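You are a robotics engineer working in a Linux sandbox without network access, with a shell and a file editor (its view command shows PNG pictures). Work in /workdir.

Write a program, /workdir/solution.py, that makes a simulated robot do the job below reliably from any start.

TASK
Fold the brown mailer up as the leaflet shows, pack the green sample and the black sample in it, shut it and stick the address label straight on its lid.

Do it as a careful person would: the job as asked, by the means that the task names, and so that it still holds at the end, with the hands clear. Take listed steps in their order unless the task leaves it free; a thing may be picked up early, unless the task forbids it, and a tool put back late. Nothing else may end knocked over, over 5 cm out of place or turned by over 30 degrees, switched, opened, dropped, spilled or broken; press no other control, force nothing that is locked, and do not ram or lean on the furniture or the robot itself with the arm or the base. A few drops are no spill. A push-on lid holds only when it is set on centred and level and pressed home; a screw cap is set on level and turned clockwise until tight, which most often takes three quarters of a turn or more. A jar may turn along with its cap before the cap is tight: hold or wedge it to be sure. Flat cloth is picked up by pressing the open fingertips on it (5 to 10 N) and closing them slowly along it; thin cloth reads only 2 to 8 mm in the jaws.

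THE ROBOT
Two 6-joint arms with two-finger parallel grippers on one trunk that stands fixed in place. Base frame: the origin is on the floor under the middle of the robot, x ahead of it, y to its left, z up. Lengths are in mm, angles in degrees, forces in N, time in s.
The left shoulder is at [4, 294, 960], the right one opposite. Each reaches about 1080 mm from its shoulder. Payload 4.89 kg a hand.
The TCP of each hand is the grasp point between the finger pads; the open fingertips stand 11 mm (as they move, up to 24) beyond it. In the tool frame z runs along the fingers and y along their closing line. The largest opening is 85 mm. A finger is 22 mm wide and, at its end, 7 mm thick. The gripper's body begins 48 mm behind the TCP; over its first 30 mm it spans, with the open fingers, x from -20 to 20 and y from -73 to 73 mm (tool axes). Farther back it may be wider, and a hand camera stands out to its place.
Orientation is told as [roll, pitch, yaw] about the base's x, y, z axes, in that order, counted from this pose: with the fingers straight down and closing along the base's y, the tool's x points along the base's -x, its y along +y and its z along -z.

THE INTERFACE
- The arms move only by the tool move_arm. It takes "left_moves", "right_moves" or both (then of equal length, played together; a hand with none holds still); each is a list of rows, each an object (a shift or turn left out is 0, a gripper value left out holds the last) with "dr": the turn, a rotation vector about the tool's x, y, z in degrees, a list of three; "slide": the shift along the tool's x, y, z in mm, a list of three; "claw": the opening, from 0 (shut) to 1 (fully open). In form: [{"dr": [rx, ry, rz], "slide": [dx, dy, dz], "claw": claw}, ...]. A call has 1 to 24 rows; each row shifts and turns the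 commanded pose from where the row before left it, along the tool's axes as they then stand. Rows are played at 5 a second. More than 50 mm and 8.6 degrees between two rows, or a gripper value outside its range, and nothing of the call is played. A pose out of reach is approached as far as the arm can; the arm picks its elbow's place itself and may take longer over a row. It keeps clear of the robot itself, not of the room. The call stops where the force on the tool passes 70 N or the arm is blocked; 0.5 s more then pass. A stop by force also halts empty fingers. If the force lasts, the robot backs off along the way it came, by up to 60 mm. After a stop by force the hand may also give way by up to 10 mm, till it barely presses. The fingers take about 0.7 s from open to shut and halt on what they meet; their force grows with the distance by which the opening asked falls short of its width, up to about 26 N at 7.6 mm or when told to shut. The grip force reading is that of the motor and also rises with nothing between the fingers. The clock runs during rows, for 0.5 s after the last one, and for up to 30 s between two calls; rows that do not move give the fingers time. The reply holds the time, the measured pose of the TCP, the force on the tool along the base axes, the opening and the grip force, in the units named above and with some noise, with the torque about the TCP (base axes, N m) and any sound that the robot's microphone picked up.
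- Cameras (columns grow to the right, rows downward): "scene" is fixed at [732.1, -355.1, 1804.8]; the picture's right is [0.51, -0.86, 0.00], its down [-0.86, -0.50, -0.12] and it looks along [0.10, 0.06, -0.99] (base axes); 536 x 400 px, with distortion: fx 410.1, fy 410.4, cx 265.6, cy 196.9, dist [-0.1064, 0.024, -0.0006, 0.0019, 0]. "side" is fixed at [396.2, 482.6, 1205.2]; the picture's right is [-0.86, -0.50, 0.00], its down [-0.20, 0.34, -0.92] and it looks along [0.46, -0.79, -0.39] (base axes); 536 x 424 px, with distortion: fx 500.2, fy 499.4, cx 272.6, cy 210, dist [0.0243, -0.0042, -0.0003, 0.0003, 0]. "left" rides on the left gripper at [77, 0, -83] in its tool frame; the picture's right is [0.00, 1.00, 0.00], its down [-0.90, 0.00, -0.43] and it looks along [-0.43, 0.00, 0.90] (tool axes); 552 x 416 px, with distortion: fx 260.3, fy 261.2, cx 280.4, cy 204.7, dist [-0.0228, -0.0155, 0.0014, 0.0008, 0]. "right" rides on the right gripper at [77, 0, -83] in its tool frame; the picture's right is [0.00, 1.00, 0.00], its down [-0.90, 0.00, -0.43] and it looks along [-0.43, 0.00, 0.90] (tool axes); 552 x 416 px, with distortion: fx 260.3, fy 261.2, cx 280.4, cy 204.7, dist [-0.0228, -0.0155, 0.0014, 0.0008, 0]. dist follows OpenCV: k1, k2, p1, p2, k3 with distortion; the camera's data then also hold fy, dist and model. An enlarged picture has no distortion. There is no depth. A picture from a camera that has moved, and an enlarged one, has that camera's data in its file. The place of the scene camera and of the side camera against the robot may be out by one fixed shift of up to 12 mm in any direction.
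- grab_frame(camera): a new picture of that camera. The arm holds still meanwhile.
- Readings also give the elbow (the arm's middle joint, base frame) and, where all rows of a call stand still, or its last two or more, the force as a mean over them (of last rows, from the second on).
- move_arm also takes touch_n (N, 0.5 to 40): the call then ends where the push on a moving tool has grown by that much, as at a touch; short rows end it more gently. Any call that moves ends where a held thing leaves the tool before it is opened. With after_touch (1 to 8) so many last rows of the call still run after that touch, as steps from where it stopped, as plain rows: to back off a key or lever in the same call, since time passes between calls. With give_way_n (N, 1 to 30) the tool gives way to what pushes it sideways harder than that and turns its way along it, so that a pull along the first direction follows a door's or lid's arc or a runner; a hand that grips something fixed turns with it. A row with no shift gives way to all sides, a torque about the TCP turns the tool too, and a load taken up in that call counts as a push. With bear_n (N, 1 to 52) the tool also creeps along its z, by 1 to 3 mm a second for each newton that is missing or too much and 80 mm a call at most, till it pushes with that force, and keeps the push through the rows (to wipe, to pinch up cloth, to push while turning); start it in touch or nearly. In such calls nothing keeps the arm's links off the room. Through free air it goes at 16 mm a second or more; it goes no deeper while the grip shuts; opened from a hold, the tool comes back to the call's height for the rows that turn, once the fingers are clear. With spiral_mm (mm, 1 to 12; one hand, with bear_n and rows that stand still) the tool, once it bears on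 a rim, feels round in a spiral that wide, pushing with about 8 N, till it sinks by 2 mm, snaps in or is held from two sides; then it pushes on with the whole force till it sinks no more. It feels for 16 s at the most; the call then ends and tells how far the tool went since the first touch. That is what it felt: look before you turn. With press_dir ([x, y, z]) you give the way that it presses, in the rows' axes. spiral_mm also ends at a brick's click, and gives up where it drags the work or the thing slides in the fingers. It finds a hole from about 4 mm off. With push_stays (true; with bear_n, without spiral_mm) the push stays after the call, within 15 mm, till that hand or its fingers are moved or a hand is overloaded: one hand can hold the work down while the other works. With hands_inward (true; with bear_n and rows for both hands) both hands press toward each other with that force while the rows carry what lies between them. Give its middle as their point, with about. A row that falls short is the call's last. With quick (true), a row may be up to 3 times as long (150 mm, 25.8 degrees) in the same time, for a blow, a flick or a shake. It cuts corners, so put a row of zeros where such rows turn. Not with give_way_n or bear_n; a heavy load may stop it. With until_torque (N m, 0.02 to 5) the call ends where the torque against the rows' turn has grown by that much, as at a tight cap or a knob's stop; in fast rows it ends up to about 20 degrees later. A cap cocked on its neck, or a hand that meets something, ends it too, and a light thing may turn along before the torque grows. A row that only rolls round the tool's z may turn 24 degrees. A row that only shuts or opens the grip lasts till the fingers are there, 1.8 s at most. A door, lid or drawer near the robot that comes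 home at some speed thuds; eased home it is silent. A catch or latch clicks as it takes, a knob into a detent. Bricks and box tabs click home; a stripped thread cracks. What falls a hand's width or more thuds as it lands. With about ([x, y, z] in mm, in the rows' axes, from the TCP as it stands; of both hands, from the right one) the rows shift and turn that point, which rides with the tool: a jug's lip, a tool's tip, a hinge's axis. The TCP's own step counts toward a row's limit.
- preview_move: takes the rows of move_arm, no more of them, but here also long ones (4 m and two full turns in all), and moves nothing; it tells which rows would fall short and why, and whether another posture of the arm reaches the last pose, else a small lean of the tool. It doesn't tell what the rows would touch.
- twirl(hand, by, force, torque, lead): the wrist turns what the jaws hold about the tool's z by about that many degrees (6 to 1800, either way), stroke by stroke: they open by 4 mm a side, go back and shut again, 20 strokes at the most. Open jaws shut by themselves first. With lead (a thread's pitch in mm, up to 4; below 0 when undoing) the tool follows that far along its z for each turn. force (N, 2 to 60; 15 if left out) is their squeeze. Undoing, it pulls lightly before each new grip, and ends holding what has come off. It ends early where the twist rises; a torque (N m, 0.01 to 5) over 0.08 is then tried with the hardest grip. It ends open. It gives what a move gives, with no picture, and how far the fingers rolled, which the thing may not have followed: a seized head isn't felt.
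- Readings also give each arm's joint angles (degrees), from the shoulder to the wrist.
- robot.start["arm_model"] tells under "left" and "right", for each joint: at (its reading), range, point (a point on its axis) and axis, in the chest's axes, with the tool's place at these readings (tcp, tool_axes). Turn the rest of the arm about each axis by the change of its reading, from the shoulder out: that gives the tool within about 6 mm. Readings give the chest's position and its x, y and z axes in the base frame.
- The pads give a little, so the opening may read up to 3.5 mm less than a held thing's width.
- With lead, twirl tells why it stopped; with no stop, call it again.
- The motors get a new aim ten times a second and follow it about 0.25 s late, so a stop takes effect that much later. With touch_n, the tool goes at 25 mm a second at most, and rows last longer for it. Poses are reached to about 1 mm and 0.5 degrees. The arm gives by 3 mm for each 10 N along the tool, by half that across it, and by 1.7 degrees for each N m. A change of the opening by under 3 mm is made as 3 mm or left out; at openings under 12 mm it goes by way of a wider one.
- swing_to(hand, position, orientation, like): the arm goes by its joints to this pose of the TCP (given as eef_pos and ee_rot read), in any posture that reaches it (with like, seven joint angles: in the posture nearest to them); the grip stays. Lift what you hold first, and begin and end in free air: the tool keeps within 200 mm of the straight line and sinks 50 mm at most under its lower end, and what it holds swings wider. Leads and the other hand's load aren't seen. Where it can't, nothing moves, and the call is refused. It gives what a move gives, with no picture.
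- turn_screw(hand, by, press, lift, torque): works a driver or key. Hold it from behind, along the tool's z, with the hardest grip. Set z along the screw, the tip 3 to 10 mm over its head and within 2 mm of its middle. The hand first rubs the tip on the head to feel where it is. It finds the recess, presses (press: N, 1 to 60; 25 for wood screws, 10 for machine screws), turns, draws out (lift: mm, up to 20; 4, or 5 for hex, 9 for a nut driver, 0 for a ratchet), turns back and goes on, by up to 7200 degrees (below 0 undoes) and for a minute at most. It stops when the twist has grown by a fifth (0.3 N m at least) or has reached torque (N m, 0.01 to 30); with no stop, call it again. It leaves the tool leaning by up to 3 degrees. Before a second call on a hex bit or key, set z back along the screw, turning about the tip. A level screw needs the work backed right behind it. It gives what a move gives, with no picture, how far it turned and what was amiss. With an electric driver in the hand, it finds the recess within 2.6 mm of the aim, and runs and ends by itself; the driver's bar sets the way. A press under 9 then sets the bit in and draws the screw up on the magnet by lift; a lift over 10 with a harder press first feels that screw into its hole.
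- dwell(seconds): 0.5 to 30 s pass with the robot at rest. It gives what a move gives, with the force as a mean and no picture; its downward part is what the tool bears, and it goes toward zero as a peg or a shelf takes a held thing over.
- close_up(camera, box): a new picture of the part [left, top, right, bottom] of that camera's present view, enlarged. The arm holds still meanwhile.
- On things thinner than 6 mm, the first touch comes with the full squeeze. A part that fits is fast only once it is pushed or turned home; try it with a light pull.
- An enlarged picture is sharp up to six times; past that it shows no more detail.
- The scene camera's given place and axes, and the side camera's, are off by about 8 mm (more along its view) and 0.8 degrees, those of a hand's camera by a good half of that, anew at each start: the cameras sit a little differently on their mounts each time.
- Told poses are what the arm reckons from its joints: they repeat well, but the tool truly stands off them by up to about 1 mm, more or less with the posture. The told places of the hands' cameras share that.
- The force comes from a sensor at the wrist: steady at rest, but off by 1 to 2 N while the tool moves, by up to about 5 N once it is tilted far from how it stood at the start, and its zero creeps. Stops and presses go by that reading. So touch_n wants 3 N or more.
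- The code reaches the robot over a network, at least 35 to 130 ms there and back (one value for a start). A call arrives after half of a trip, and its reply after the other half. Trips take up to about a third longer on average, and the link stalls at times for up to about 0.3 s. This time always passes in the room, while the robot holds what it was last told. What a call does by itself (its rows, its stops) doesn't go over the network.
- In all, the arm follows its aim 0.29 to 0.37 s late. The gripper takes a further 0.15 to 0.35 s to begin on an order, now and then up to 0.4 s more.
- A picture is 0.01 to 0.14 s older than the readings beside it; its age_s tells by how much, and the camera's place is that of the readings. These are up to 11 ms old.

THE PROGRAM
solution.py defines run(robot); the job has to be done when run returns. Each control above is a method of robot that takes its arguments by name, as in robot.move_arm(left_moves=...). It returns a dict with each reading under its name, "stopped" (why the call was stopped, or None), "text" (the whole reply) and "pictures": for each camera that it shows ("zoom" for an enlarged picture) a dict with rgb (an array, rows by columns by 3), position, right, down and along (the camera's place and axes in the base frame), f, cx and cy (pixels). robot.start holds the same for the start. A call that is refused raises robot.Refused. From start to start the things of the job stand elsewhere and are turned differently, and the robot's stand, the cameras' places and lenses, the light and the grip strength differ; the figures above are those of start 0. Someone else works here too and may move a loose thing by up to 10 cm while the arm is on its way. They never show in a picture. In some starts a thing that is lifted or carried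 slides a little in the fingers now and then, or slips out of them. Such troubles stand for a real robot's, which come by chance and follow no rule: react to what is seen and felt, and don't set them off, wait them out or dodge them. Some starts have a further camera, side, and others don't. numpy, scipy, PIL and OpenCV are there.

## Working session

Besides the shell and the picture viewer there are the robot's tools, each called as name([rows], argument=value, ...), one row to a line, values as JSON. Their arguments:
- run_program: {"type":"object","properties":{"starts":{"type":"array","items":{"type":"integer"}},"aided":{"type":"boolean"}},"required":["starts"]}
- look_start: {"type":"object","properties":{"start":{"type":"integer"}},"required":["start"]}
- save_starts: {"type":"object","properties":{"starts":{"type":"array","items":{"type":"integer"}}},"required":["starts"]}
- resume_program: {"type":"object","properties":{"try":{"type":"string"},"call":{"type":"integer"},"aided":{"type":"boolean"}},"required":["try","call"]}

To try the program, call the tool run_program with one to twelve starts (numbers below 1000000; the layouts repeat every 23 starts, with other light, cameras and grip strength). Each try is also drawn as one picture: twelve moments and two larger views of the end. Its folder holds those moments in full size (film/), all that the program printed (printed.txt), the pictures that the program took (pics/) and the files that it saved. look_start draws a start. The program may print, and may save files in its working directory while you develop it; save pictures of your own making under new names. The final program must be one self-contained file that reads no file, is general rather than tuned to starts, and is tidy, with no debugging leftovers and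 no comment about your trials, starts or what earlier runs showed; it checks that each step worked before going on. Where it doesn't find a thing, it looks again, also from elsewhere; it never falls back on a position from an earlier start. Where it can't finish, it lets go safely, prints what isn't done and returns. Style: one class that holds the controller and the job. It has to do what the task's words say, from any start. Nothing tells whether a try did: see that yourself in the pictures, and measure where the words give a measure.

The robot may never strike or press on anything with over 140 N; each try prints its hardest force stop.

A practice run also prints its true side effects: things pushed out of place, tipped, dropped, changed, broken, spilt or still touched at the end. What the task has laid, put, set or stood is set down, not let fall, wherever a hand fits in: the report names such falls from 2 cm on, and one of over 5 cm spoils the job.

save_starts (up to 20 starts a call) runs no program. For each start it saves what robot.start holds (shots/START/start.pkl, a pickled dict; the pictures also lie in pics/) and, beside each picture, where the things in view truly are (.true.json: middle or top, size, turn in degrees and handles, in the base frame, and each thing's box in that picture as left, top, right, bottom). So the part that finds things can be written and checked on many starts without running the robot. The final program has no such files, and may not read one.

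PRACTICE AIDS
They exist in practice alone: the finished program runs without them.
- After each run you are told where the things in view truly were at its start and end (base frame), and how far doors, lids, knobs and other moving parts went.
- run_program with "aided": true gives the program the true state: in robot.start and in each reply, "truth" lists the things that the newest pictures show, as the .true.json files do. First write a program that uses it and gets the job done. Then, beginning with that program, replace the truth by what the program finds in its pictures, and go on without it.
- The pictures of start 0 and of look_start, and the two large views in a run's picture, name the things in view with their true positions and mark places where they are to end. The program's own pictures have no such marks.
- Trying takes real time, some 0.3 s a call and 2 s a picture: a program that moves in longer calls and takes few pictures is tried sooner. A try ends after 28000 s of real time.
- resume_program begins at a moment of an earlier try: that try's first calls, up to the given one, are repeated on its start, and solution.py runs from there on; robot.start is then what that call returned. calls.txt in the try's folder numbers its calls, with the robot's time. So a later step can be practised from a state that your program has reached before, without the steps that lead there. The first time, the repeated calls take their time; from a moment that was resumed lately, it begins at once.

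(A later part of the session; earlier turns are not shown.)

```bash
cd /workdir; cat src/b_motion.py src/c_vision.py
```

```text
class MailerJob:
    """The controller and the job. A step that goes wrong raises RuntimeError."""

    def __init__(self, robot):
        self.robot = robot
        self.reply = robot.start
        self.command = {hand: self.measured(hand) for hand in HAND.values()}
        self.opening = {hand: min(85.0, robot.start[hand + "_opening"]) for hand in HAND.values()}
        self.clicks = 0
        self.loaded = None
        self.table, self.edge = 730.0, 0.0
        self.grey = {}
        self.mount = {camera: np.zeros(6) for camera in ("scene", "left", "right")}
        self.shape = dict.fromkeys(HINGES, 0.0)
        self.box = dict(self.shape, kind="mailer", x=780.0, y=-300.0, z=0.0, yaw=0.0)

    # ------------------------------------------------------------------ motion

    def call(self, control, **arguments):
        reply = getattr(self.robot, control)(**arguments)
        if "left_eef_pos" in reply:
            self.reply = reply
        self.clicks += reply["text"].count("click")
        return reply

    def measured(self, hand):
        angles = Rotation.from_euler("xyz", self.reply[hand + "_ee_rot"], degrees=True)
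        return np.array(self.reply[hand + "_eef_pos"], float), angles.as_matrix() @ DOWN

    def force(self, hand):
        return np.array(self.reply[hand + "_ft_force"])

    def gap(self, hand):
        return self.reply[hand + "_opening"]

    def tip(self, hand):
        place, axes = self.command[hand]
        return place + axes[:, 2] * tip_length(self.opening[hand])

    def rows(self, hand, way, step):
        """Cuts a way of (fingertip, axes, opening) into rows; None or a missing item is kept."""
        (place, axes), opening = self.command[hand], self.opening[hand]
        tip, result = self.tip(hand), []
        for point in way:
            given = tuple(point) + (None,) * (3 - len(point))
            goal = [old if new is None else new for old, new in zip((tip, axes, opening), given)]
            twist = Rotation.from_matrix(axes.T @ goal[1]).as_rotvec()
            shift = goal[0] - goal[1][:, 2] * tip_length(goal[2]) - place
            count = int(max(np.linalg.norm(shift) / step, np.degrees(np.linalg.norm(twist)) / 8) + 0.999) or 1
            for i in range(1, count + 1):
                row = {"dr": (np.degrees(twist) / count).tolist(), "slide": (axes.T @ shift / count).tolist()}
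                width = opening + (goal[2] - opening) * i / count
                if goal[2] != opening:
                    row["claw"] = float(np.clip(width / 85, 0, 1))
                place, axes = place + shift / count, axes @ cv2.Rodrigues(twist / count)[0]
                result.append((row, place, axes, width))
            tip, opening = np.array(goal[0], float), goal[2]
        return result

    def move_both(self, ways, step=40, wait=0, **options):
        """Takes the hands along their ways at once. Tells whether a touch ended the move."""
        plans = {hand: self.rows(hand, way, step) for hand, way in ways.items()}
        length = max(map(len, plans.values())) + wait
        for plan in plans.values():
            plan += [({"dr": [0, 0, 0], "slide": [0, 0, 0]},) + plan[-1][1:]] * (length - len(plan))
        for first in range(0, length, 24):
            moves = {hand + "_moves": [entry[0] for entry in plan[first:first + 24]] for hand, plan in plans.items()}
            reply = self.call("move_arm", **moves, **options)
            stop, short = reply["stopped"], "out of reach" in reply["text"]
            found = re.search(r"stopped in row (\d+)", reply["text"])
            last = first + int(found.group(1)) - 1 if stop and found else min(first + 24, length) - 1
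            for hand, plan in plans.items():
                self.command[hand] = self.measured(hand) if stop or short else plan[last][1:3]
                self.opening[hand] = plan[last][3]
            off = max(np.linalg.norm(self.command[hand][0] - plan[last][1]) for hand, plan in plans.items())
            if stop and "left the tool" in stop:
                if self.loaded:
                    self.loaded = None
                    raise RuntimeError("the load slipped out of the fingers")
            elif stop and "touch_n" in options and "blocked" not in stop:
                return True
            elif stop or off > 8:
                raise RuntimeError(stop or "a pose was out of reach")
            if stop or short and last < length - 1:
                rest = {hand: [(place + axes[:, 2] * tip_length(width), axes, width) for _, place, axes, width in plan[last:]]
                        for hand, plan in plans.items()}
                return self.move_both(rest, 45, 0, **options)
        return False

    def move(self, hand, *way, **options):
        return self.move_both({hand: way}, **options)

    def placed(self, thing, *way):
        """A way that is given in a thing's own frame, in the base frame."""
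        axes, origin = turn(Z, thing["yaw"]), np.array([thing["x"], thing["y"], self.table + thing["z"]])
        return [(origin + axes @ point[0], axes @ point[1], *point[2:]) for point in way]

    def held_as(self, hand, thing):
        """The hand's fingertip and axes in a thing's own frame."""
        origin, axes = self.placed(thing, (np.zeros(3), np.eye(3)))[0]
        return axes.T @ (self.tip(hand) - origin), axes.T @ self.command[hand][1]

    def go(self, hand, *way, **options):
        """Moves along a way in the mailer's frame, with whichever long wall is nearer taken as the front."""
        return self.move(hand, *self.placed(dict(self.box, yaw=wrap(self.box["yaw"] + 90, 180) - 90), *way), **options)

    def nudge(self, hand, shift, **options):
        return self.move(hand, (self.tip(hand) + shift,), **options)

    def grip(self, hand, opening, wait=4):
        """Sets the opening with the TCP at rest and returns the opening that is read."""
        place, axes = self.command[hand]
        self.move(hand, (place + axes[:, 2] * tip_length(opening), axes, opening), wait=wait)
        return self.gap(hand)

    def bear(self, hand, point, axes, force):
        """Holds the mailer down at a point of its frame, with the push straight down."""
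        self.go(hand, (point + 8 * Z, axes), wait=2)
        before = self.force(hand)
        self.go(hand, (point - force / 2.4 * Z - 3 * Y, axes), step=6, wait=2)
        push = self.force(hand) - before
        if push[2] < force / 3:
            raise RuntimeError("the fingers found nothing to hold down")
        self.nudge(hand, push * (1, 1, 0) / 3, wait=2)

    @staticmethod
    def aside(hand):
        """Where a hand waits: out of the overhead view, with its camera on the workplace."""
        side = 1 if hand == "right" else -1
        return np.array([490.0, -150 - side * 235, 965]), aim([0.5, side * 0.6, -0.62], -X), 0

    def stand_aside(self):
        ways = {hand: [self.aside(hand)] for hand in HAND.values() if np.linalg.norm(self.tip(hand) - self.aside(hand)[0]) > 1}
        if ways:
            self.move_both(ways, wait=1)

    def let_go(self):
        """Sets down what is carried, frees the fingers and draws both hands back."""
        for hand in HAND.values():
            try:
                if self.loaded == hand:
                    self.nudge(hand, (self.table - self.tip(hand)[2]) * Z, touch_n=6)
                    self.loaded = None
                if self.tip(hand)[2] < self.table + 200:
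                    if self.gap(hand) > self.opening[hand] + 1.5:
                        self.grip(hand, min(85, self.gap(hand) + 20))
                    axes = self.command[hand][1]
                    self.nudge(hand, -180 * X if self.tip(hand)[2] < self.table - 8 else -110 * axes[:, 2], step=25)
                    self.nudge(hand, max(self.table + 210 - self.tip(hand)[2], 0) * Z)
            except RuntimeError as trouble:
                print(f"Drawing the {hand} hand back: {trouble}")
        self.loaded = None
        self.stand_aside()

    # ------------------------------------------------------------------ pictures

    def picture(self, camera, points=None):
        """An undistorted picture; of the scene camera, enlarged to the given points."""
        first = self.robot.start["pictures"][camera]
        height, width = first["rgb"].shape[:2]
        box = [0, 0, width - 1, height - 1]
        if points is not None:
            pixels = self.project(self.view(camera, first), points)
            box = np.clip(np.r_[pixels.min(0), pixels.max(0)], 0, box[2:] * 2).astype(int).tolist()
        return self.develop(self.view(camera, self.call("close_up", camera=camera, box=box)["pictures"]["zoom"]))

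    def view(self, camera, picture):
        return dict(camera=camera, rgb=picture["rgb"], f=picture["f"], centre=np.array([picture["cx"], picture["cy"]]),
                    position=np.array(picture["position"]), robot=self.robot_balls(),
                    axes=np.array([picture["right"], picture["down"], picture["along"]]))

    def robot_balls(self):
        """Balls (x, y, z, radius) that cover the hands and the forearms."""
        balls = []
        for hand in HAND.values():
            place, axes = self.measured(hand)
            half = max(self.gap(hand), 0) / 2
            end = tip_length(2 * half)
            local = [(0, 0, -85, 48), (0, 0, -130, 48), (0, 0, -180, 60), (0, 0, -240, 80), (45, 0, -90, 22), (77, 0, -90, 28)]
            for s in (1, -1):
                local += [(0, s * (half + 4), end - 7, 15), (0, s * (half + 6), end - 22, 16), (0, s * (half + 9), end - 38, 20),
                          (0, s * (half + 17), end - 56, 25), (0, s * (half / 2 + 32), end - 78, 27), (0, s * (half / 2 + 8), end - 68, 24)]
            balls += [np.r_[place + axes @ ball[:3], ball[3]] for ball in np.array(local, float)]
            wrist, elbow = place - 240 * axes[:, 2], np.array(self.reply[hand + "_elbow"])
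            balls += [np.r_[wrist + (elbow - wrist) * t, 125 - 50 * t] for t in (0.2, 0.4, 0.6, 0.8, 1)]
        return np.array(balls)

    def eye(self, view):
        """The camera's place and axes, corrected for the way it sits on its mount."""
        mount = self.mount[view["camera"]]
        return view["position"] + mount[:3] @ view["axes"], cv2.Rodrigues(np.radians(mount[3:]))[0] @ view["axes"]

    def project(self, view, points):
        place, axes = self.eye(view)
        local = (points - place) @ axes.T
        return view["centre"] + view["f"] * local[..., :2] / np.maximum(local[..., 2:], 1)


    @staticmethod
    def read(image, pixels, outside=0.0):
        pixels = pixels.astype(np.float32)
        return cv2.remap(image, pixels[..., 0], pixels[..., 1], cv2.INTER_LINEAR, borderValue=(outside,) * 4)

    def clear(self, view, points):
        """Which points lie within the picture and are not hidden by the robot."""
        place, axes = self.eye(view)
        pixels, rays = self.project(view, points), points - place
        seen = ((pixels > 3) & (pixels < np.array(view["rgb"].shape[1::-1]) - 4)).all(-1) & (rays @ axes[2] > 20)
        length = np.linalg.norm(rays, axis=-1, keepdims=True)
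        balls = view["robot"][np.linalg.norm(view["robot"][:, :3] - place, axis=1) > view["robot"][:, 3] + 15]
        centres, radii = balls[:, :3] - place, balls[:, 3]
        ahead = rays / length @ centres.T
        return seen & ~((ahead > 0) & (ahead < length + radii) & ((centres ** 2).sum(1) - ahead ** 2 < radii ** 2)).any(-1)

    def grid(self, xs, ys, height=0.0):
        return np.stack([*np.meshgrid(xs, ys, indexing="ij"), np.full((len(xs), len(ys)), self.table + height)], -1)

    def develop(self, view):
        """Adds the picture's warmth (log of red over blue), greenness and lightness, against the table's grey."""
        red, green, blue = cv2.split(np.log(cv2.GaussianBlur(view["rgb"].astype(np.float32), (0, 0), 0.7) + 3))
        tones = cv2.merge([red - blue, green - red, green])
        if view["camera"] not in self.grey:
            points = self.grid(np.arange(660, 930, 10), np.arange(-700, 120, 10))
            table = self.read(tones, self.project(view, points))[self.clear(view, points)]
            self.grey[view["camera"]] = np.median(table[abs(table[:, 0] - np.percentile(table[:, 0], 30)) < 0.08], 0)
        view["warmth"], view["green"], view["light"] = cv2.split(tones - self.grey[view["camera"]])
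        return view

    def tone(self, view, thing):
        """The picture as a likeness, from 0 to 1, to the thing's colour."""
        kind = thing["kind"]
        if kind not in view:
            if kind == "mailer":
                image = view["warmth"] / 0.5
            elif kind == "green sample":
                image = view["green"] / 0.45
            elif kind in ("black sample", "feeder"):
                image = -view["light"] - 2 * np.maximum(view["green"], 0) - np.maximum(view["warmth"], 0)
                image /= 0.55 if kind == "feeder" else 0.8
            else:
                size = int(12 * view["f"] / np.linalg.norm(self.middle(thing) - view["position"])) * 2 + 1
                image = cv2.morphologyEx(view["light"], cv2.MORPH_CLOSE, cv2.getStructuringElement(cv2.MORPH_ELLIPSE, (size, size))) / 0.35
            view[kind] = np.clip(image, 0, 1)
        return view[kind]

    def presence(self, view, thing):
        return np.clip((self.tone(view, thing) - 0.64) * 5, -1, 1)

    # ------------------------------------------------------------------ shapes
    # A thing is a dict: its kind, x, y, yaw, the height z of its underside and the angles of its hinges.

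    def middle(self, thing):
        return np.array([thing["x"], thing["y"], self.table + thing["z"] + THICKNESS[thing["kind"]] / 2])

    def frames(self, thing):
        """The axes and origin of each panel's mid-plane in the base frame."""
        frames = {}
        for name, (parent, point, axis, _) in PANELS[thing["kind"]].items():
            if parent is None:
                frames[name] = turn(Z, thing["yaw"]), self.middle(thing)
            else:
                (axes, origin), fold = frames[parent], turn(axis, thing[name])
                frames[name] = axes @ fold, origin + axes @ (point - fold @ point)
        return frames

    def solids(self, thing):
        """The corners of each panel."""
        rims, half = RIMS[thing["kind"]], THICKNESS[thing["kind"]] / 2 * Z
        return [np.r_[rims[name][0] + half, rims[name][0] - half] @ axes.T + origin
                for name, (axes, origin) in self.frames(thing).items()]

    def rim_points(self, thing):
        """Points on the panels' rims, with the way along the rim, outward and to the upper face."""
        parts = []
        for name, (axes, origin) in self.frames(thing).items():
            part = RIMS[thing["kind"]][name][1] @ axes.T
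            part[:, 0] += origin
            across = np.broadcast_to(axes[:, 2] * THICKNESS[thing["kind"]] / 2, (len(part), 1, 3))
            parts.append(np.concatenate([part, across], 1))
        return np.concatenate(parts)

    @staticmethod
    def paint(polygons, shape):
        mask = np.zeros(shape, np.uint8)
        for polygon in polygons:
            cv2.fillConvexPoly(mask, cv2.convexHull(np.clip(polygon * 16, -1e6, 1e6).astype(np.int32)), 1, shift=4)
        return mask

    def outline(self, view, thing, reach):
        """The rim points on the thing's outline in a picture: their index, face, pixel and outward normal,
        how far along that normal (within reach, in pixels) the picture has an edge, and whether it has one."""
        points, along, outward, across = self.rim_points(thing).transpose(1, 0, 2)
        middle = self.project(view, points)
        tangent = self.project(view, points + along) - middle
        normals = tangent[:, ::-1] * (1, -1) / (np.linalg.norm(tangent, axis=1, keepdims=True) + 1e-9)
        normals *= np.sign(((self.project(view, points + outward) - middle) * normals).sum(1, keepdims=True))
        face = np.sign(((self.project(view, points + across) - middle) * normals).sum(1, keepdims=True))
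        pixels = self.project(view, points + face * across)
        mask = self.paint([self.project(view, solid) * 2 for solid in self.solids(thing)], np.array(view["rgb"].shape[:2]) * 2)
        cover = self.read(mask, 2 * (pixels[:, None] + np.c_[[-2, 1, 2.5, 4, reach / 2 + 4]] * normals[:, None]))
        index = np.flatnonzero((cover[:, 0] > 0) & (cover[:, 1:].max(1) == 0) & self.clear(view, points))
        offsets, fall = self.steps_down(self.tone(view, thing), pixels, normals, reach)
        return index, face[index], pixels[index], normals[index], offsets[index], fall[index] > 0.2

    def steps_down(self, image, pixels, normals, reach):
        """Where an image falls most along each normal within reach, and by how much."""
        offsets = np.arange(-reach - 3, reach + 3.1, 0.5)
        profile = self.read(image, pixels[:, None] + offsets[:, None] * normals[:, None], np.nan)
        fall = cv2.filter2D(np.nan_to_num(profile), -1, np.float32([[1] * 6 + [0] + [-1] * 6]) / 6)[:, 6:-6]
        best = np.clip((fall * (1 - 0.3 * (offsets[6:-6] / reach) ** 2)).argmax(1), 1, fall.shape[1] - 2)
        before, peak, after = (fall[np.arange(len(best)), best + i] for i in (-1, 0, 1))
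        fine = np.clip(0.5 * (after - before) / np.maximum(2 * peak - before - after, 1e-6), -1, 1)
        return (best + fine) / 2 - reach, np.where(np.isnan(profile).any(1), 0, peak)

    def match(self, views, thing, within=2.0):
        """The share of the thing's visible outline that the pictures bear out."""
        edges = [self.outline(view, thing, within + 3)[4:] for view in views]
        return sum((found & (abs(offsets) < within)).sum() for offsets, found in edges) / max(sum(len(e[0]) for e in edges), 1)

    def cover(self, views, thing):
        """The area in which the thing would cover its own colour, less that in which it would cover another."""
        solids, area = self.solids(thing), 0.0
        for view in views:
            mask = self.paint([self.project(view, solid) for solid in solids], view["rgb"].shape[:2])
            scale = (self.middle(thing) - view["position"]) @ view["axes"][2] / view["f"]
            area += self.presence(view, thing)[mask > 0].sum() * scale ** 2
        return area

    def fit(self, views, thing, spread, mounts=()):
        """Fits the outline to the pictures. Spread gives the free items and how far each may be off;
        mounts names the cameras whose seats on their mounts are fitted too."""
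        thing, keys = dict(thing), list(spread)
        sigma = np.r_[list(spread.values()), [8, 8, 8, 0.8, 0.8, 0.8] * len(mounts)]

        def get():
            return np.concatenate([[thing[key] for key in keys], *(self.mount[camera] for camera in mounts)])

        def put(values):
            thing.update(zip(keys, values))
            self.mount.update(zip(mounts, values[len(keys):].reshape(-1, 6)))

        def pixels(edges):
            points = self.rim_points(thing)
            return np.concatenate([self.project(view, points[index, 0] + face * points[index, 3])
                                   for view, (index, face, *_) in zip(views, edges)])

        prior = np.r_[get()[:len(keys)], np.zeros(6 * len(mounts))]
        for reach in (14, 14, 9, 6, 4, 3, 3):
            edges = [self.outline(view, thing, reach) for view in views]
            start, normals, offsets, found = (np.concatenate([edge[i] for edge in edges]) for i in (2, 3, 4, 5))
            values, slopes = get(), []
            for change in np.eye(len(values)) * 0.05:
                put(values + change)
                slopes.append(((pixels(edges) - start) * normals).sum(1) / 0.05)
            slopes, step = np.array(slopes).T, np.zeros(len(values))
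            for scale in (reach, reach / 2, reach / 4, reach / 4):
                weight = found / (1 + ((offsets - slopes @ step) / scale) ** 2) ** 2 / 4
                step = np.linalg.solve(slopes.T * weight @ slopes + np.diag(sigma ** -2),
                                       slopes.T * weight @ offsets + (prior - values) / sigma ** 2)
            put(values + step)
        return thing

    def search(self, view, thing, radius, span):
        """The thing, shifted within radius and turned within span to where it best covers its colour in a picture."""
        cell, half, border = {"mailer": (4, 68, 9), "feeder": (4, 34, 9)}.get(thing["kind"], (2, 34, 13))
        steps = cell * np.arange(-half - radius // cell, half + radius // cell + 1)
        points = self.grid(thing["x"] + steps, thing["y"] + steps, thing["z"])
        seen = self.read(self.presence(view, thing), self.project(view, points)) * self.clear(view, points)
        if thing["kind"] != "mailer":
            seen[points[..., 0] < self.edge - 30] = -1
        eye, best = self.eye(view)[0], (-np.inf,)
        for yaw in thing["yaw"] + np.arange(-span, span + 1, 4):
            shadows = [eye + (solid - eye) * (eye[2] - points[0, 0, 2]) / (eye[2] - solid[:, 2:])
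                       for solid in self.solids({**thing, "yaw": yaw})]
            mask = self.paint([((s[:, :2] - (thing["x"], thing["y"])) / cell + half)[:, ::-1] for s in shadows], (2 * half + 1,) * 2)
            ring = cv2.dilate(mask, np.ones((border, border), np.uint8)) - mask
            score = cv2.matchTemplate(seen.astype(np.float32), mask.astype(np.float32) - ring, cv2.TM_CCORR)
            i, j = np.unravel_index(score.argmax(), score.shape)
            best = max(best, (score[i, j], *points[i + half, j + half, :2], yaw))
        return {**thing, "x": best[1], "y": best[2], "yaw": best[3]}

    def front_edge(self, views):
        """The x at which the table's grey begins, before the workplace."""
        xs = np.arange(480.0, 780)
        points, profiles = self.grid(xs, WORK_Y + np.arange(-200, 200, 5)), []
        for view in views:
            pixels = self.project(view, points)
            blank = self.paint([self.project(view, solid) for solid in self.solids(self.box)], view["rgb"].shape[:2])
            free = self.clear(view, points) & (self.read(cv2.dilate(blank, np.ones((7, 7), np.uint8)), pixels) == 0)
            profiles.append(np.ma.masked_array(np.clip(self.read(view["warmth"], pixels), 0, 0.5), ~free))
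        profile = np.ma.median(np.ma.concatenate(profiles, 1), 1).filled(0)
        fall = np.convolve(profile, [-1] * 6 + [0] + [1] * 6, "valid") / 6
        if fall.max() < 0.1:
            raise RuntimeError("the table's edge isn't to be seen")
        return xs[6 + fall.argmax()]
```

```bash
cd /workdir; cat src/d_steps.py | head -420
```

```text
    # ------------------------------------------------------------------ finding things

    def overhead(self, thing, margin):
        corners = np.concatenate(self.solids(thing))
        return self.picture("scene", np.concatenate([corners + margin * way for way in (X, -X, Y, -Y)]))

    def views(self, thing, margin=40):
        return [self.overhead(thing, margin), self.picture("left"), self.picture("right")]

    def whole_table(self, camera="scene"):
        return self.picture(camera, self.grid([520, 1060], [-880, 240]).reshape(4, 3) if camera == "scene" else None)

    def find(self, guess, radius, span):
        """Looks for a thing about a guess: from above, then with the hands' cameras."""
        self.stand_aside()
        for camera in ("scene", "left", "right", "scene"):
            view = self.whole_table(camera)
            thing = self.fit([view], self.search(view, guess, radius, span), POSE)
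            if self.match([view], thing) > 0.75 and self.cover([view], thing) > 500:
                return thing
        raise RuntimeError(f"the {guess['kind']} isn't to be seen")

    def find_sample(self, kind):
        return self.find(dict(kind=kind, x=820, y=-80, z=0, yaw=0), 320, 90)

    def find_label(self):
        feeder = self.find(dict(kind="feeder", x=860, y=-650, z=0, yaw=0), 280, 44)
        label = self.find(dict(feeder, kind="label", z=FEEDER_HEIGHT), 80, 90)
        if turn(Z, label["yaw"])[:, 1] @ (self.middle(feeder) - self.middle(label)) < 0:
            label["yaw"] += 180
        return label

    def settle(self, views, box, doubts):
        """Fits the mailer. Doubts gives hinges that may stand anywhere from their last angle to a new one."""
        choices = [dict(zip(doubts, angles)) for angles in itertools.product(
            *(np.linspace(self.shape[name], angle, 7 if len(doubts) < 3 else 3) for name, angle in doubts.items()))]
        for spread in (POSE, {**POSE, **{name: 10 if name in doubts or "lid" in name else 4 for name in HINGES}}):
            box = max(({**box, **angles} for angles in choices), key=lambda choice: self.cover(views, choice) + sum(choice[name] for name in doubts))
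            box = self.fit(views, box, spread)
        return box

    def locate(self, doubts=()):
        """Finds the mailer's place and the angles of its hinges, with the hands aside."""
        self.stand_aside()
        doubts, guess = dict(doubts), {**self.box, **self.shape}
        views = self.views({**guess, **doubts})
        box = self.settle(views, guess, doubts)
        if self.match(views, box) < 0.7:
            views[0] = self.whole_table()
            span = 180 if self.shape["front wall"] < 45 else 44
            found = [self.search(views[0], {**guess, **angles}, 400, span) for angles in ({}, doubts)]
            box = max([box] + [self.settle(views, choice, doubts) for choice in found], key=lambda choice: self.cover(views, choice))
            views[0] = self.overhead(box, 40)
            box = self.settle(views, {**box, **self.shape}, doubts)
            if self.match(views, box) < 0.45:
                raise RuntimeError("the mailer isn't to be made out")
        self.box = box

    def confirm(self):
        """With a hand about to touch the mailer, checks that it still lies where it was seen."""
        views = self.views(self.box)
        seen = self.fit(views, self.box, POSE)
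        if self.match(views, seen) < 0.45 or np.linalg.norm(self.middle(seen) - self.middle(self.box)) > 8:
            raise RuntimeError("the mailer has been moved")

    def calibrate(self, *sides):
        """Looks at the flat blank from several ways to find how the cameras sit, and where the table ends."""
        views = self.views(self.box)
        target = self.placed(self.box, (40 * Y, DOWN))[0][0]
        for side in sides:
            for tilt, bearing, roll in ((5, 180, -50), (30, 180, 0), (25, 145, 50)):
                toward = -np.array([sin(tilt) * cos(bearing), side * sin(tilt) * sin(bearing), cos(tilt)])
                self.move(HAND[side], (target - 250 * toward, aim(toward, -X) @ turn(Z, side * roll)), wait=1)
                views.append(self.picture(HAND[side]))
            self.stand_aside()
        before = dict(self.mount)
        for _ in range(2):
            self.box = self.fit(views, self.box, {**POSE, "back wall": 1, "lid": 1}, list(self.mount))
        if min(self.match([view], self.box) for view in views) < 0.7:
            self.mount = before
            raise RuntimeError("the pictures of the blank don't agree")
        self.edge = self.front_edge(views[1:])

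    # ------------------------------------------------------------------ trying and checking

    def attempt(self, name, action, done, look):
        """Acts and looks until a step is done."""
        for _ in range(5):
            if done():
                return
            try:
                action()
            except RuntimeError as trouble:
                print(f"{name}: {trouble}")
                self.let_go()
            look()
        if not done():
            raise RuntimeError(f"{name} failed")

    def insist(self, name, action):
        """Repeats an action that checks itself until it goes through."""
        outcome = []
        self.attempt(name, lambda: outcome.append(action()), lambda: outcome, lambda: None)

    def fold(self, action, angles, slack):
        """Acts until the hinges are seen to stand at their angles, or at most slack short of them."""
        self.attempt("Folding the " + " and ".join(angles), action,
                     lambda: all(self.box[name] > angle - slack for name, angle in angles.items()), lambda: self.locate(angles))
        self.shape.update(angles)

    # ------------------------------------------------------------------ moving the mailer

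    def bring(self, depth, yaw, slack):
        """Brings the middle of the mailer's floor to the workplace, a depth behind the table's edge."""
        def there():
            return (abs(self.box["x"] - self.edge - depth) < slack and abs(self.box["y"] - WORK_Y) < 30
                    and abs(wrap(self.box["yaw"] - yaw)) < min(slack, 7))

        move = self.steer if self.shape["front wall"] < 45 else self.slide
        self.attempt("Moving the mailer", lambda: move(self.edge + depth, yaw), there, self.locate)

    def steer(self, x, yaw):
        """Slides the blank with the open fingers astride an inner wall. They don't squeeze it: they take it
        along only while they turn it, so it is turned all the way."""
        box = dict(self.box)
        bearing = wrap(box["yaw"] - 70, 180) + 70
        side = 1 if abs(wrap(bearing - box["yaw"])) < 90 else -1
        goal, offset, axes = wrap(yaw + 90 - 90 * side), box["yaw"] - bearing, aim(-Z, -side * X)

        def astride(u, z, opening, twist=0):
            return (side * u, 0, z), turn(Z, twist) @ axes, opening

        def sweep(grasp, start, end):
            count = int(max(abs(end[2] - start[2]) / 5, np.hypot(end[0] - start[0], end[1] - start[1]) / 12)) + 2
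            poses = [dict(box, x=pose[0], y=pose[1], yaw=pose[2] + offset) for pose in np.linspace(start, end, count)]
            self.box = poses[-1]
            self.move("right", *(self.placed(pose, grasp)[0] for pose in poses), step=30, wait=1)

        self.move("right", *self.placed(box, astride(188, 130, 85), astride(188, 40, 85)), wait=1)
        self.confirm()
        self.move("right", *self.placed(box, astride(188, 10, 85)), wait=1)
        if self.move("right", *self.placed(box, astride(188, -4, 85)), step=3, touch_n=6):
            if self.tip("right")[2] > self.table + 5:
                raise RuntimeError("the fingers met something on the way down")
            self.table = self.tip("right")[2]
        self.move("right", *self.placed(box, astride(188, 1.5, 85), astride(188, 1.5, 81), astride(188, 1, 77)), wait=3)
        self.move("right", *self.placed(box, astride(180, 0.5, 77)), step=4)
        turned = box["x"], box["y"], min(bearing, 85) - 8
        arrived = x, WORK_Y, np.clip(turned[2] - max(15, 0.3 * np.hypot(x - box["x"], WORK_Y - box["y"])), -50, 50)
        way = np.sign(goal)
        sweep(astride(180, 0.5, 77, -6), (box["x"], box["y"], bearing), turned)
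        sweep(astride(180, 0.5, 77, -6), turned, arrived)
        sweep(astride(180, 0.5, 77, 6 * way), arrived, (x, WORK_Y, goal - 30 * way))
        views = self.views(self.box, 80)[:2]
        seen = self.fit(views, self.search(views[0], self.box, 40, 12), POSE)
        point, axes = self.held_as("right", seen)
        if self.match(views, seen) < 0.5 or abs(point[1]) > 10 or side * point[0] > 212:
            raise RuntimeError("the blank didn't follow the fingers")
        sweep((point, axes), (seen["x"], seen["y"], seen["yaw"] - offset), (x, WORK_Y, goal))
        self.move("right", *self.placed(self.box, (point + Z, turn(Z, -4 * way) @ axes, 85)), wait=3)
        self.nudge("right", 130 * Z)

    def seize(self, side):
        """Takes the front wall from above, with the hand that leaves one side free."""
        hand, axes, point = HAND[-side], lean(-side, 22, 0, -side * X), np.array([-side * 10, -41.5, 30])
        self.go(hand, (point - 110 * axes[:, 2] - 5 * Y, axes, 50), wait=1)
        self.confirm()
        self.go(hand, (point - 5 * Y, axes), step=30)
        self.go(hand, (point - 5 * Y, axes, 20), (point, axes, 0), wait=5)
        if not 0.8 < self.gap(hand) < 6:
            raise RuntimeError("the fingers missed the front wall")

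    def unseize(self, side):
        hand = HAND[-side]
        self.move(hand, (None, None, 30), wait=4)
        self.nudge(hand, -110 * self.command[hand][1][:, 2])

    def slide(self, x, yaw):
        self.seize(1)
        grasp = self.held_as("left", self.box)
        self.box = dict(self.box, x=x, y=WORK_Y, yaw=yaw)
        self.move("left", *self.placed(self.box, grasp), step=10, wait=1)
        self.unseize(1)

    # ------------------------------------------------------------------ folding the tray

    def raise_wall(self, depth, yaw):
        """Lifts the long wall that overhangs the table's edge and bends it well over, so that it springs back upright."""
        def under(angle):
            pitch = np.clip(angle - 32, 15, 78)
            axes = aim(cos(pitch) * Y - sin(pitch) * Z, -sin(pitch) * Y - cos(pitch) * Z)
            return (50, -41.5, 1.45) + turn(X, -angle) @ (0, -47, -1.45) + 11 * axes[:, 0], axes, 0

        self.bring(depth, yaw, 11)
        holder, spot = lean(1, 40), np.array([128.3, 13.5, 7.7])
        self.go("right", (spot + 100 * Z, holder, 0), (spot + 40 * Z, holder), wait=1)
        self.confirm()
        self.bear("right", spot, holder, 38)
        start, axes, _ = under(0)
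        round_lid = [(-250, -20, 120), (-250, -10, -95), (0, -10, -95)]
        self.go("left", *((start + shift, axes, 0) for shift in (round_lid if yaw > 0 else [(0, -40, 120), (0, -35, -15), (0, 0, -15)])))
        self.go("left", (start - 10 * Z, axes), under(0), step=15)
        self.go("left", *map(under, np.linspace(0, 135, 21)[1:]), wait=2)
        before = self.force("left")
        for angle in range(140, 165, 4):
            self.go("left", under(angle), wait=2)
            if np.linalg.norm(self.force("left") - before) > 7:
                break
        self.call("dwell", seconds=6)
        end, axes, _ = under(80)
        self.go("left", *map(under, np.linspace(angle, 80, 10)[1:]), (end + (0, -60, 40), axes), (end + (-200, -100, 120), axes))
        self.go("right", (spot + 10 * Z, holder), (spot + (60, 0, 80), holder), step=20)

    def hold_floor(self, side):
        hand, axes, spot = HAND[-side], lean(-side, 12, 8), np.array([-side * 5, 4, 4.5])
        self.go(hand, ((-side * 120, -40, 150), axes, 0), (spot - 90 * axes[:, 2], axes), wait=1)
        self.confirm()
        self.bear(hand, spot, axes, 32)

    def unhold_floor(self, side):
        axes, spot = lean(-side, 12, 8), np.array([-side * 5, 4, 4.5])
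        self.go(HAND[-side], (spot - 10 * axes[:, 2], axes), (spot - 100 * axes[:, 2], axes), ((-side * 170, -40, 150), axes), step=25)

    @staticmethod
    def behind_flap(side, toward, angle, radius):
        """Where the shut fingertips stand, from a flap's upright hinge, to push it round by an angle."""
        along, across = np.array([[side * cos(angle), toward * sin(angle), 0], [-side * sin(angle), toward * cos(angle), 0]])
        return radius * along - across * (1.45 + 5 * abs(sin(angle)) + 11 * abs(cos(angle)))

    def push_ears(self, side):
        hand, axes = HAND[side], lean(side, 48)
        for toward in (1, -1):
            def push(angle):
                point = (side * 79.9, -toward * 45, 13.5) + self.behind_flap(side, toward, angle, 27)
                return point, lean(side, 48, 0 if toward > 0 else np.interp(angle, [45, 120], [0, 8]))

            self.go(hand, ((side * 175, -toward * 73, 60), axes, 0), ((side * 135, -toward * 73, 16), axes),
                    (push(0)[0] - toward * 15 * Y, axes))
            self.go(hand, *map(push, np.linspace(0, 158, 12)), wait=12)
            self.go(hand, *map(push, (135, 110, 90, 70)), ((side * 140, -toward * 21, 25), axes), ((side * 175, -toward * 21, 60), axes))
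        self.go(hand, ((side * 200, -40, 120), axes))

    def fold_ears(self, side):
        self.bring(20, -90, 4)
        self.hold_floor(side)
        self.push_ears(side)
        self.unhold_floor(side)

    def raise_outer_wall(self, side):
        """Lifts a side wall by the corner that overhangs the table's edge; an ear that is in its way is folded again."""
        hand, axes = HAND[side], lean(side, 0, 50, -Z)

        def under(angle):
            return np.array([side * (83.3 + 46 * cos(angle) + 9 * sin(angle)), -34, 1.45 + 46 * sin(angle) - 13 * cos(angle)]), axes

        self.bring(20, -90, 4)
        self.hold_floor(side)
        below = [((side * 150, -80, 90), axes, 0), ((side * 135, -70, -28), axes), ((side * 130, -34, -28), axes)]
        self.go(hand, *below, wait=1)
        if self.go(hand, *map(under, np.linspace(0, 50, 7)), step=12, touch_n=9):
            self.go(hand, *below[::-1], step=20)
            self.push_ears(side)
        else:
            self.go(hand, *map(under, np.linspace(57, 84, 4)), step=12, wait=8)
            self.go(hand, *map(under, (70, 55, 40)), (under(38)[0] - 40 * Y, axes), ((side * 200, -80, 100), axes), step=25)
        self.unhold_floor(side)

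    def roll_inner_wall(self, side):
        """One finger keeps the side wall upright while the other rolls its inner half over the ears and down."""
        hand = HAND[side]

        def astride(outside, inside):
            outside, inside = (np.array([side * u, -6, z]) for u, z in (outside, inside))
            return (outside + inside) / 2, aim(side * np.cross(Y, outside - inside), -Y), np.linalg.norm(outside - inside)

        self.bring(60, -90, 12)
        self.seize(side)
        self.go(hand, astride((245, 55), (213, 100)), astride((225, 25), (193, 70)))
        self.go(hand, astride((165, 25), (133, 70)), astride((135, 28), (103, 73)), astride((107, 43), (75, 88)), step=12)
        self.go(hand, astride((86, 45), (55, 90)), step=8, wait=1)
        self.go(hand, astride((84.8, 30), (35, 89)), step=6, wait=2)
        for height, inside in ((28, (28, 66)), (22, (31, 40)), (15, (43, 22)), (11, (58, 12.5)), (10, (75, 10))):
            self.go(hand, astride((84.8, height), inside), step=5, wait=3)
        point, axes, _ = astride((84.8, 10), (75, 10))
        clicks = self.clicks
        self.go(hand, (point, axes, 0), wait=5)
        self.go(hand, (point, axes, 30), wait=4)
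        self.go(hand, (point + 70 * Z, axes), ((side * 100, -20, 110), axes), step=20)
        axes = lean(side, 10, 8)
        self.go(hand, ((side * 90, -10, 90), axes, 0), wait=3)
        for depth in (54, 50):
            self.go(hand, ((side * 80, -5, 70), axes))
            self.go(hand, ((side * 80, -5, depth), axes), step=4, wait=2)
            if self.clicks > clicks:
                break
        self.go(hand, ((side * 80, -5, 100), axes), ((side * 170, -40, 150), axes))
        self.unseize(side)

    def right_back_wall(self):
        axes = aim((-0.9, -0.7, -0.9), Z)
        self.seize(1)
        self.go("right", ((200, 100, 130), axes, 0), ((55, 88, 45), axes), ((50, 66, 45), axes))
        self.go("right", ((50, 44, 45), axes), step=3, wait=3)
        self.go("right", ((55, 85, 45), axes), ((200, 100, 130), axes))
        self.unseize(1)

    # ------------------------------------------------------------------ the samples

    def strain(self, hand, tip, axes):
        """How far a pose lies beyond easy reach, or the hand's camera beyond an easy roll."""
        shoulder = np.add(self.robot.start["arm_model"][hand]["point"][0], self.reply["chest position"])
        return max(np.linalg.norm((tip - 242 * axes[:, 2] - shoulder)[:2]) - 890, 0) + 300 * max(axes[0, 0] - 0.45, 0)

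    def pick(self, hand, sample, axes, width):
        """Takes a sample by its sides. Returns where it lay."""
        point = (4.5 + 11 * abs(axes[2, 0])) * Z
        self.move(hand, *self.placed(sample, (point + 100 * Z, axes, min(width + 22, 85))), wait=3)
        for height in (60, 20):
            view = self.picture(hand)
            sample = self.fit([view], self.search(view, sample, 20, 8), POSE)
            if self.match([view], sample) < 0.6:
                raise RuntimeError(f"the {sample['kind']} has been moved")
            self.move(hand, *self.placed(sample, (point + height * Z, axes)), wait=2)
        if self.move(hand, *self.placed(sample, (point, axes)), step=5, touch_n=8):
            raise RuntimeError("a finger came down on something")
        if abs(self.grip(hand, width - 10) - width + 1) > 4:
            raise RuntimeError(f"the fingers missed the {sample['kind']}")
        self.loaded = hand
        return sample

    def set_down(self, hand, goal, grasp):
        """Lowers a sample until it bears, and lets go of it unless it has landed on something else."""
        self.move(hand, *self.placed(goal, (grasp[0] - 8 * Z, grasp[1])), step=5, touch_n=6)
        if self.held_as(hand, goal)[0][2] > grasp[0][2] + 14:
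            return False
        self.loaded = None
        self.nudge(hand, 0.5 * Z)
        self.grip(hand, min(self.gap(hand) + 12, 85))
        self.nudge(hand, 110 * Z, step=25)
        return True

    def park(self, kind):
        """Moves a sample to the row on the left, clear of the workplace."""
        sample = self.find_sample(kind)
        slots = [dict(sample, x=self.edge + depth, y=105) for depth in (135, 240)]
        try:
            other = self.middle(self.find_sample(SAMPLES[SAMPLES.index(kind) - 1]))
            slot = max(slots, key=lambda place: min(np.linalg.norm(self.middle(place) - other), 125))
        except RuntimeError:
            slot = slots[0]
        plans = [(hand, turn(Z, flip) @ turn(Y, -tilt) @ DOWN, dict(slot, yaw=flip), tilt)
                 for hand in ("left", "right") for flip in (0, 180) for tilt in (0, 12, 24, 35)]
        hand, axes, goal, _ = min(plans, key=lambda plan: plan[3] / 4 + sum(
            self.strain(plan[0], *self.placed(place, (np.zeros(3), plan[1]))[0]) for place in (sample, plan[2])))
        sample = self.pick(hand, sample, axes, 54)
        grasp = self.held_as(hand, sample)
        height = 24 if self.shape["front wall"] < 45 or sample["y"] > self.box["y"] + 90 else 215
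        self.move(hand, *(self.placed(place, (grasp[0] + height * Z, axes))[0] for place in (sample, goal)), step=25)
        if not self.set_down(hand, goal, grasp):
            raise RuntimeError("the place for the sample is taken")

    def make_room(self):
        for kind in sorted(SAMPLES, key=lambda name: -self.find_sample(name)["y"]):
            self.insist(f"Moving the {kind} aside", lambda: self.park(kind))

    def in_box(self, kind):
        view = self.overhead(self.box, 10)
        floor = self.grid(np.arange(-70, 71, 2), np.arange(-36, 37, 2), 28) @ turn(Z, self.box["yaw"]).T + (self.box["x"], self.box["y"], 0)
        return (self.read(self.presence(view, dict(kind=kind)), self.project(view, floor)) > 0).sum() * 4 > 900

    def pack(self, kind):
        """Lays a sample lengthwise in the tray, on the floor or on the other sample."""
        def easiest():
            sample = self.find_sample(kind)
            turns = [dict(sample, yaw=sample["yaw"] + flip) for flip in (0, 180)]
            return min(((self.strain("left", *self.placed(choice, (np.zeros(3), axes))[0]), choice) for choice in turns), key=lambda pair: pair[0])

        axes = lean(1, 0, 11.5)
        self.bring(60, -90, 15)
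        strain, sample = easiest()
        if strain > 25 or sample["y"] < self.box["y"] + 150:
            self.park(kind)
            strain, sample = easiest()
        sample = self.pick("left", sample, axes, 80)
        grasp = self.held_as("left", sample)
        goal, lifted = dict(self.box, z=2.9 + 17 * SAMPLES.index(kind)), (grasp[0] + 24 * Z, axes)
        way = self.placed(sample, lifted) + self.placed(self.box, *((grasp[0] + shift, axes) for shift in ((-190, -4, 30), (-150, -4, 76), (0, -2, 76))))
        self.move("left", *way, step=25, wait=1)
        try:
            self.confirm()
            if self.set_down("left", goal, grasp):
                self.go("left", ((-170, -40, 160), axes))
                return
        except RuntimeError:
            if not self.loaded:
                raise
        self.move("left", *way[::-1], step=25)
        self.set_down("left", sample, grasp)
        raise RuntimeError(f"the {kind} didn't go into the tray")

    # ------------------------------------------------------------------ the lid

    def seize_tuck(self, side):
        hand, axes, point = HAND[-side], lean(-side, 10, 0, -side * X), np.array([-side * 5, 41.5, 152])
        self.bring(60, -90, 15)
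        self.go(hand, ((-side * 150, 0, 260), axes, 85), (point - 70 * axes[:, 2] + 4 * Y, axes), step=30, wait=1)
        self.confirm()
        self.go(hand, (point + 4 * Y, axes), step=30)
        self.go(hand, (point + 3 * Y, axes, 30), (point, axes, 0), wait=5)
        if not 0.8 < self.gap(hand) < 6:
            raise RuntimeError("the fingers missed the tuck flap")
        return point, axes

    def fold_wing(self, side):
        def push(angle):
            return (side * 72, 41.5, 104) + self.behind_flap(side, -1, angle, 40), lean(side, 45, np.interp(angle, [45, 120], [0, 12]))

        hand, holder, slant = HAND[side], HAND[-side], lean(side, 45)
        point, axes = self.seize_tuck(side)
```

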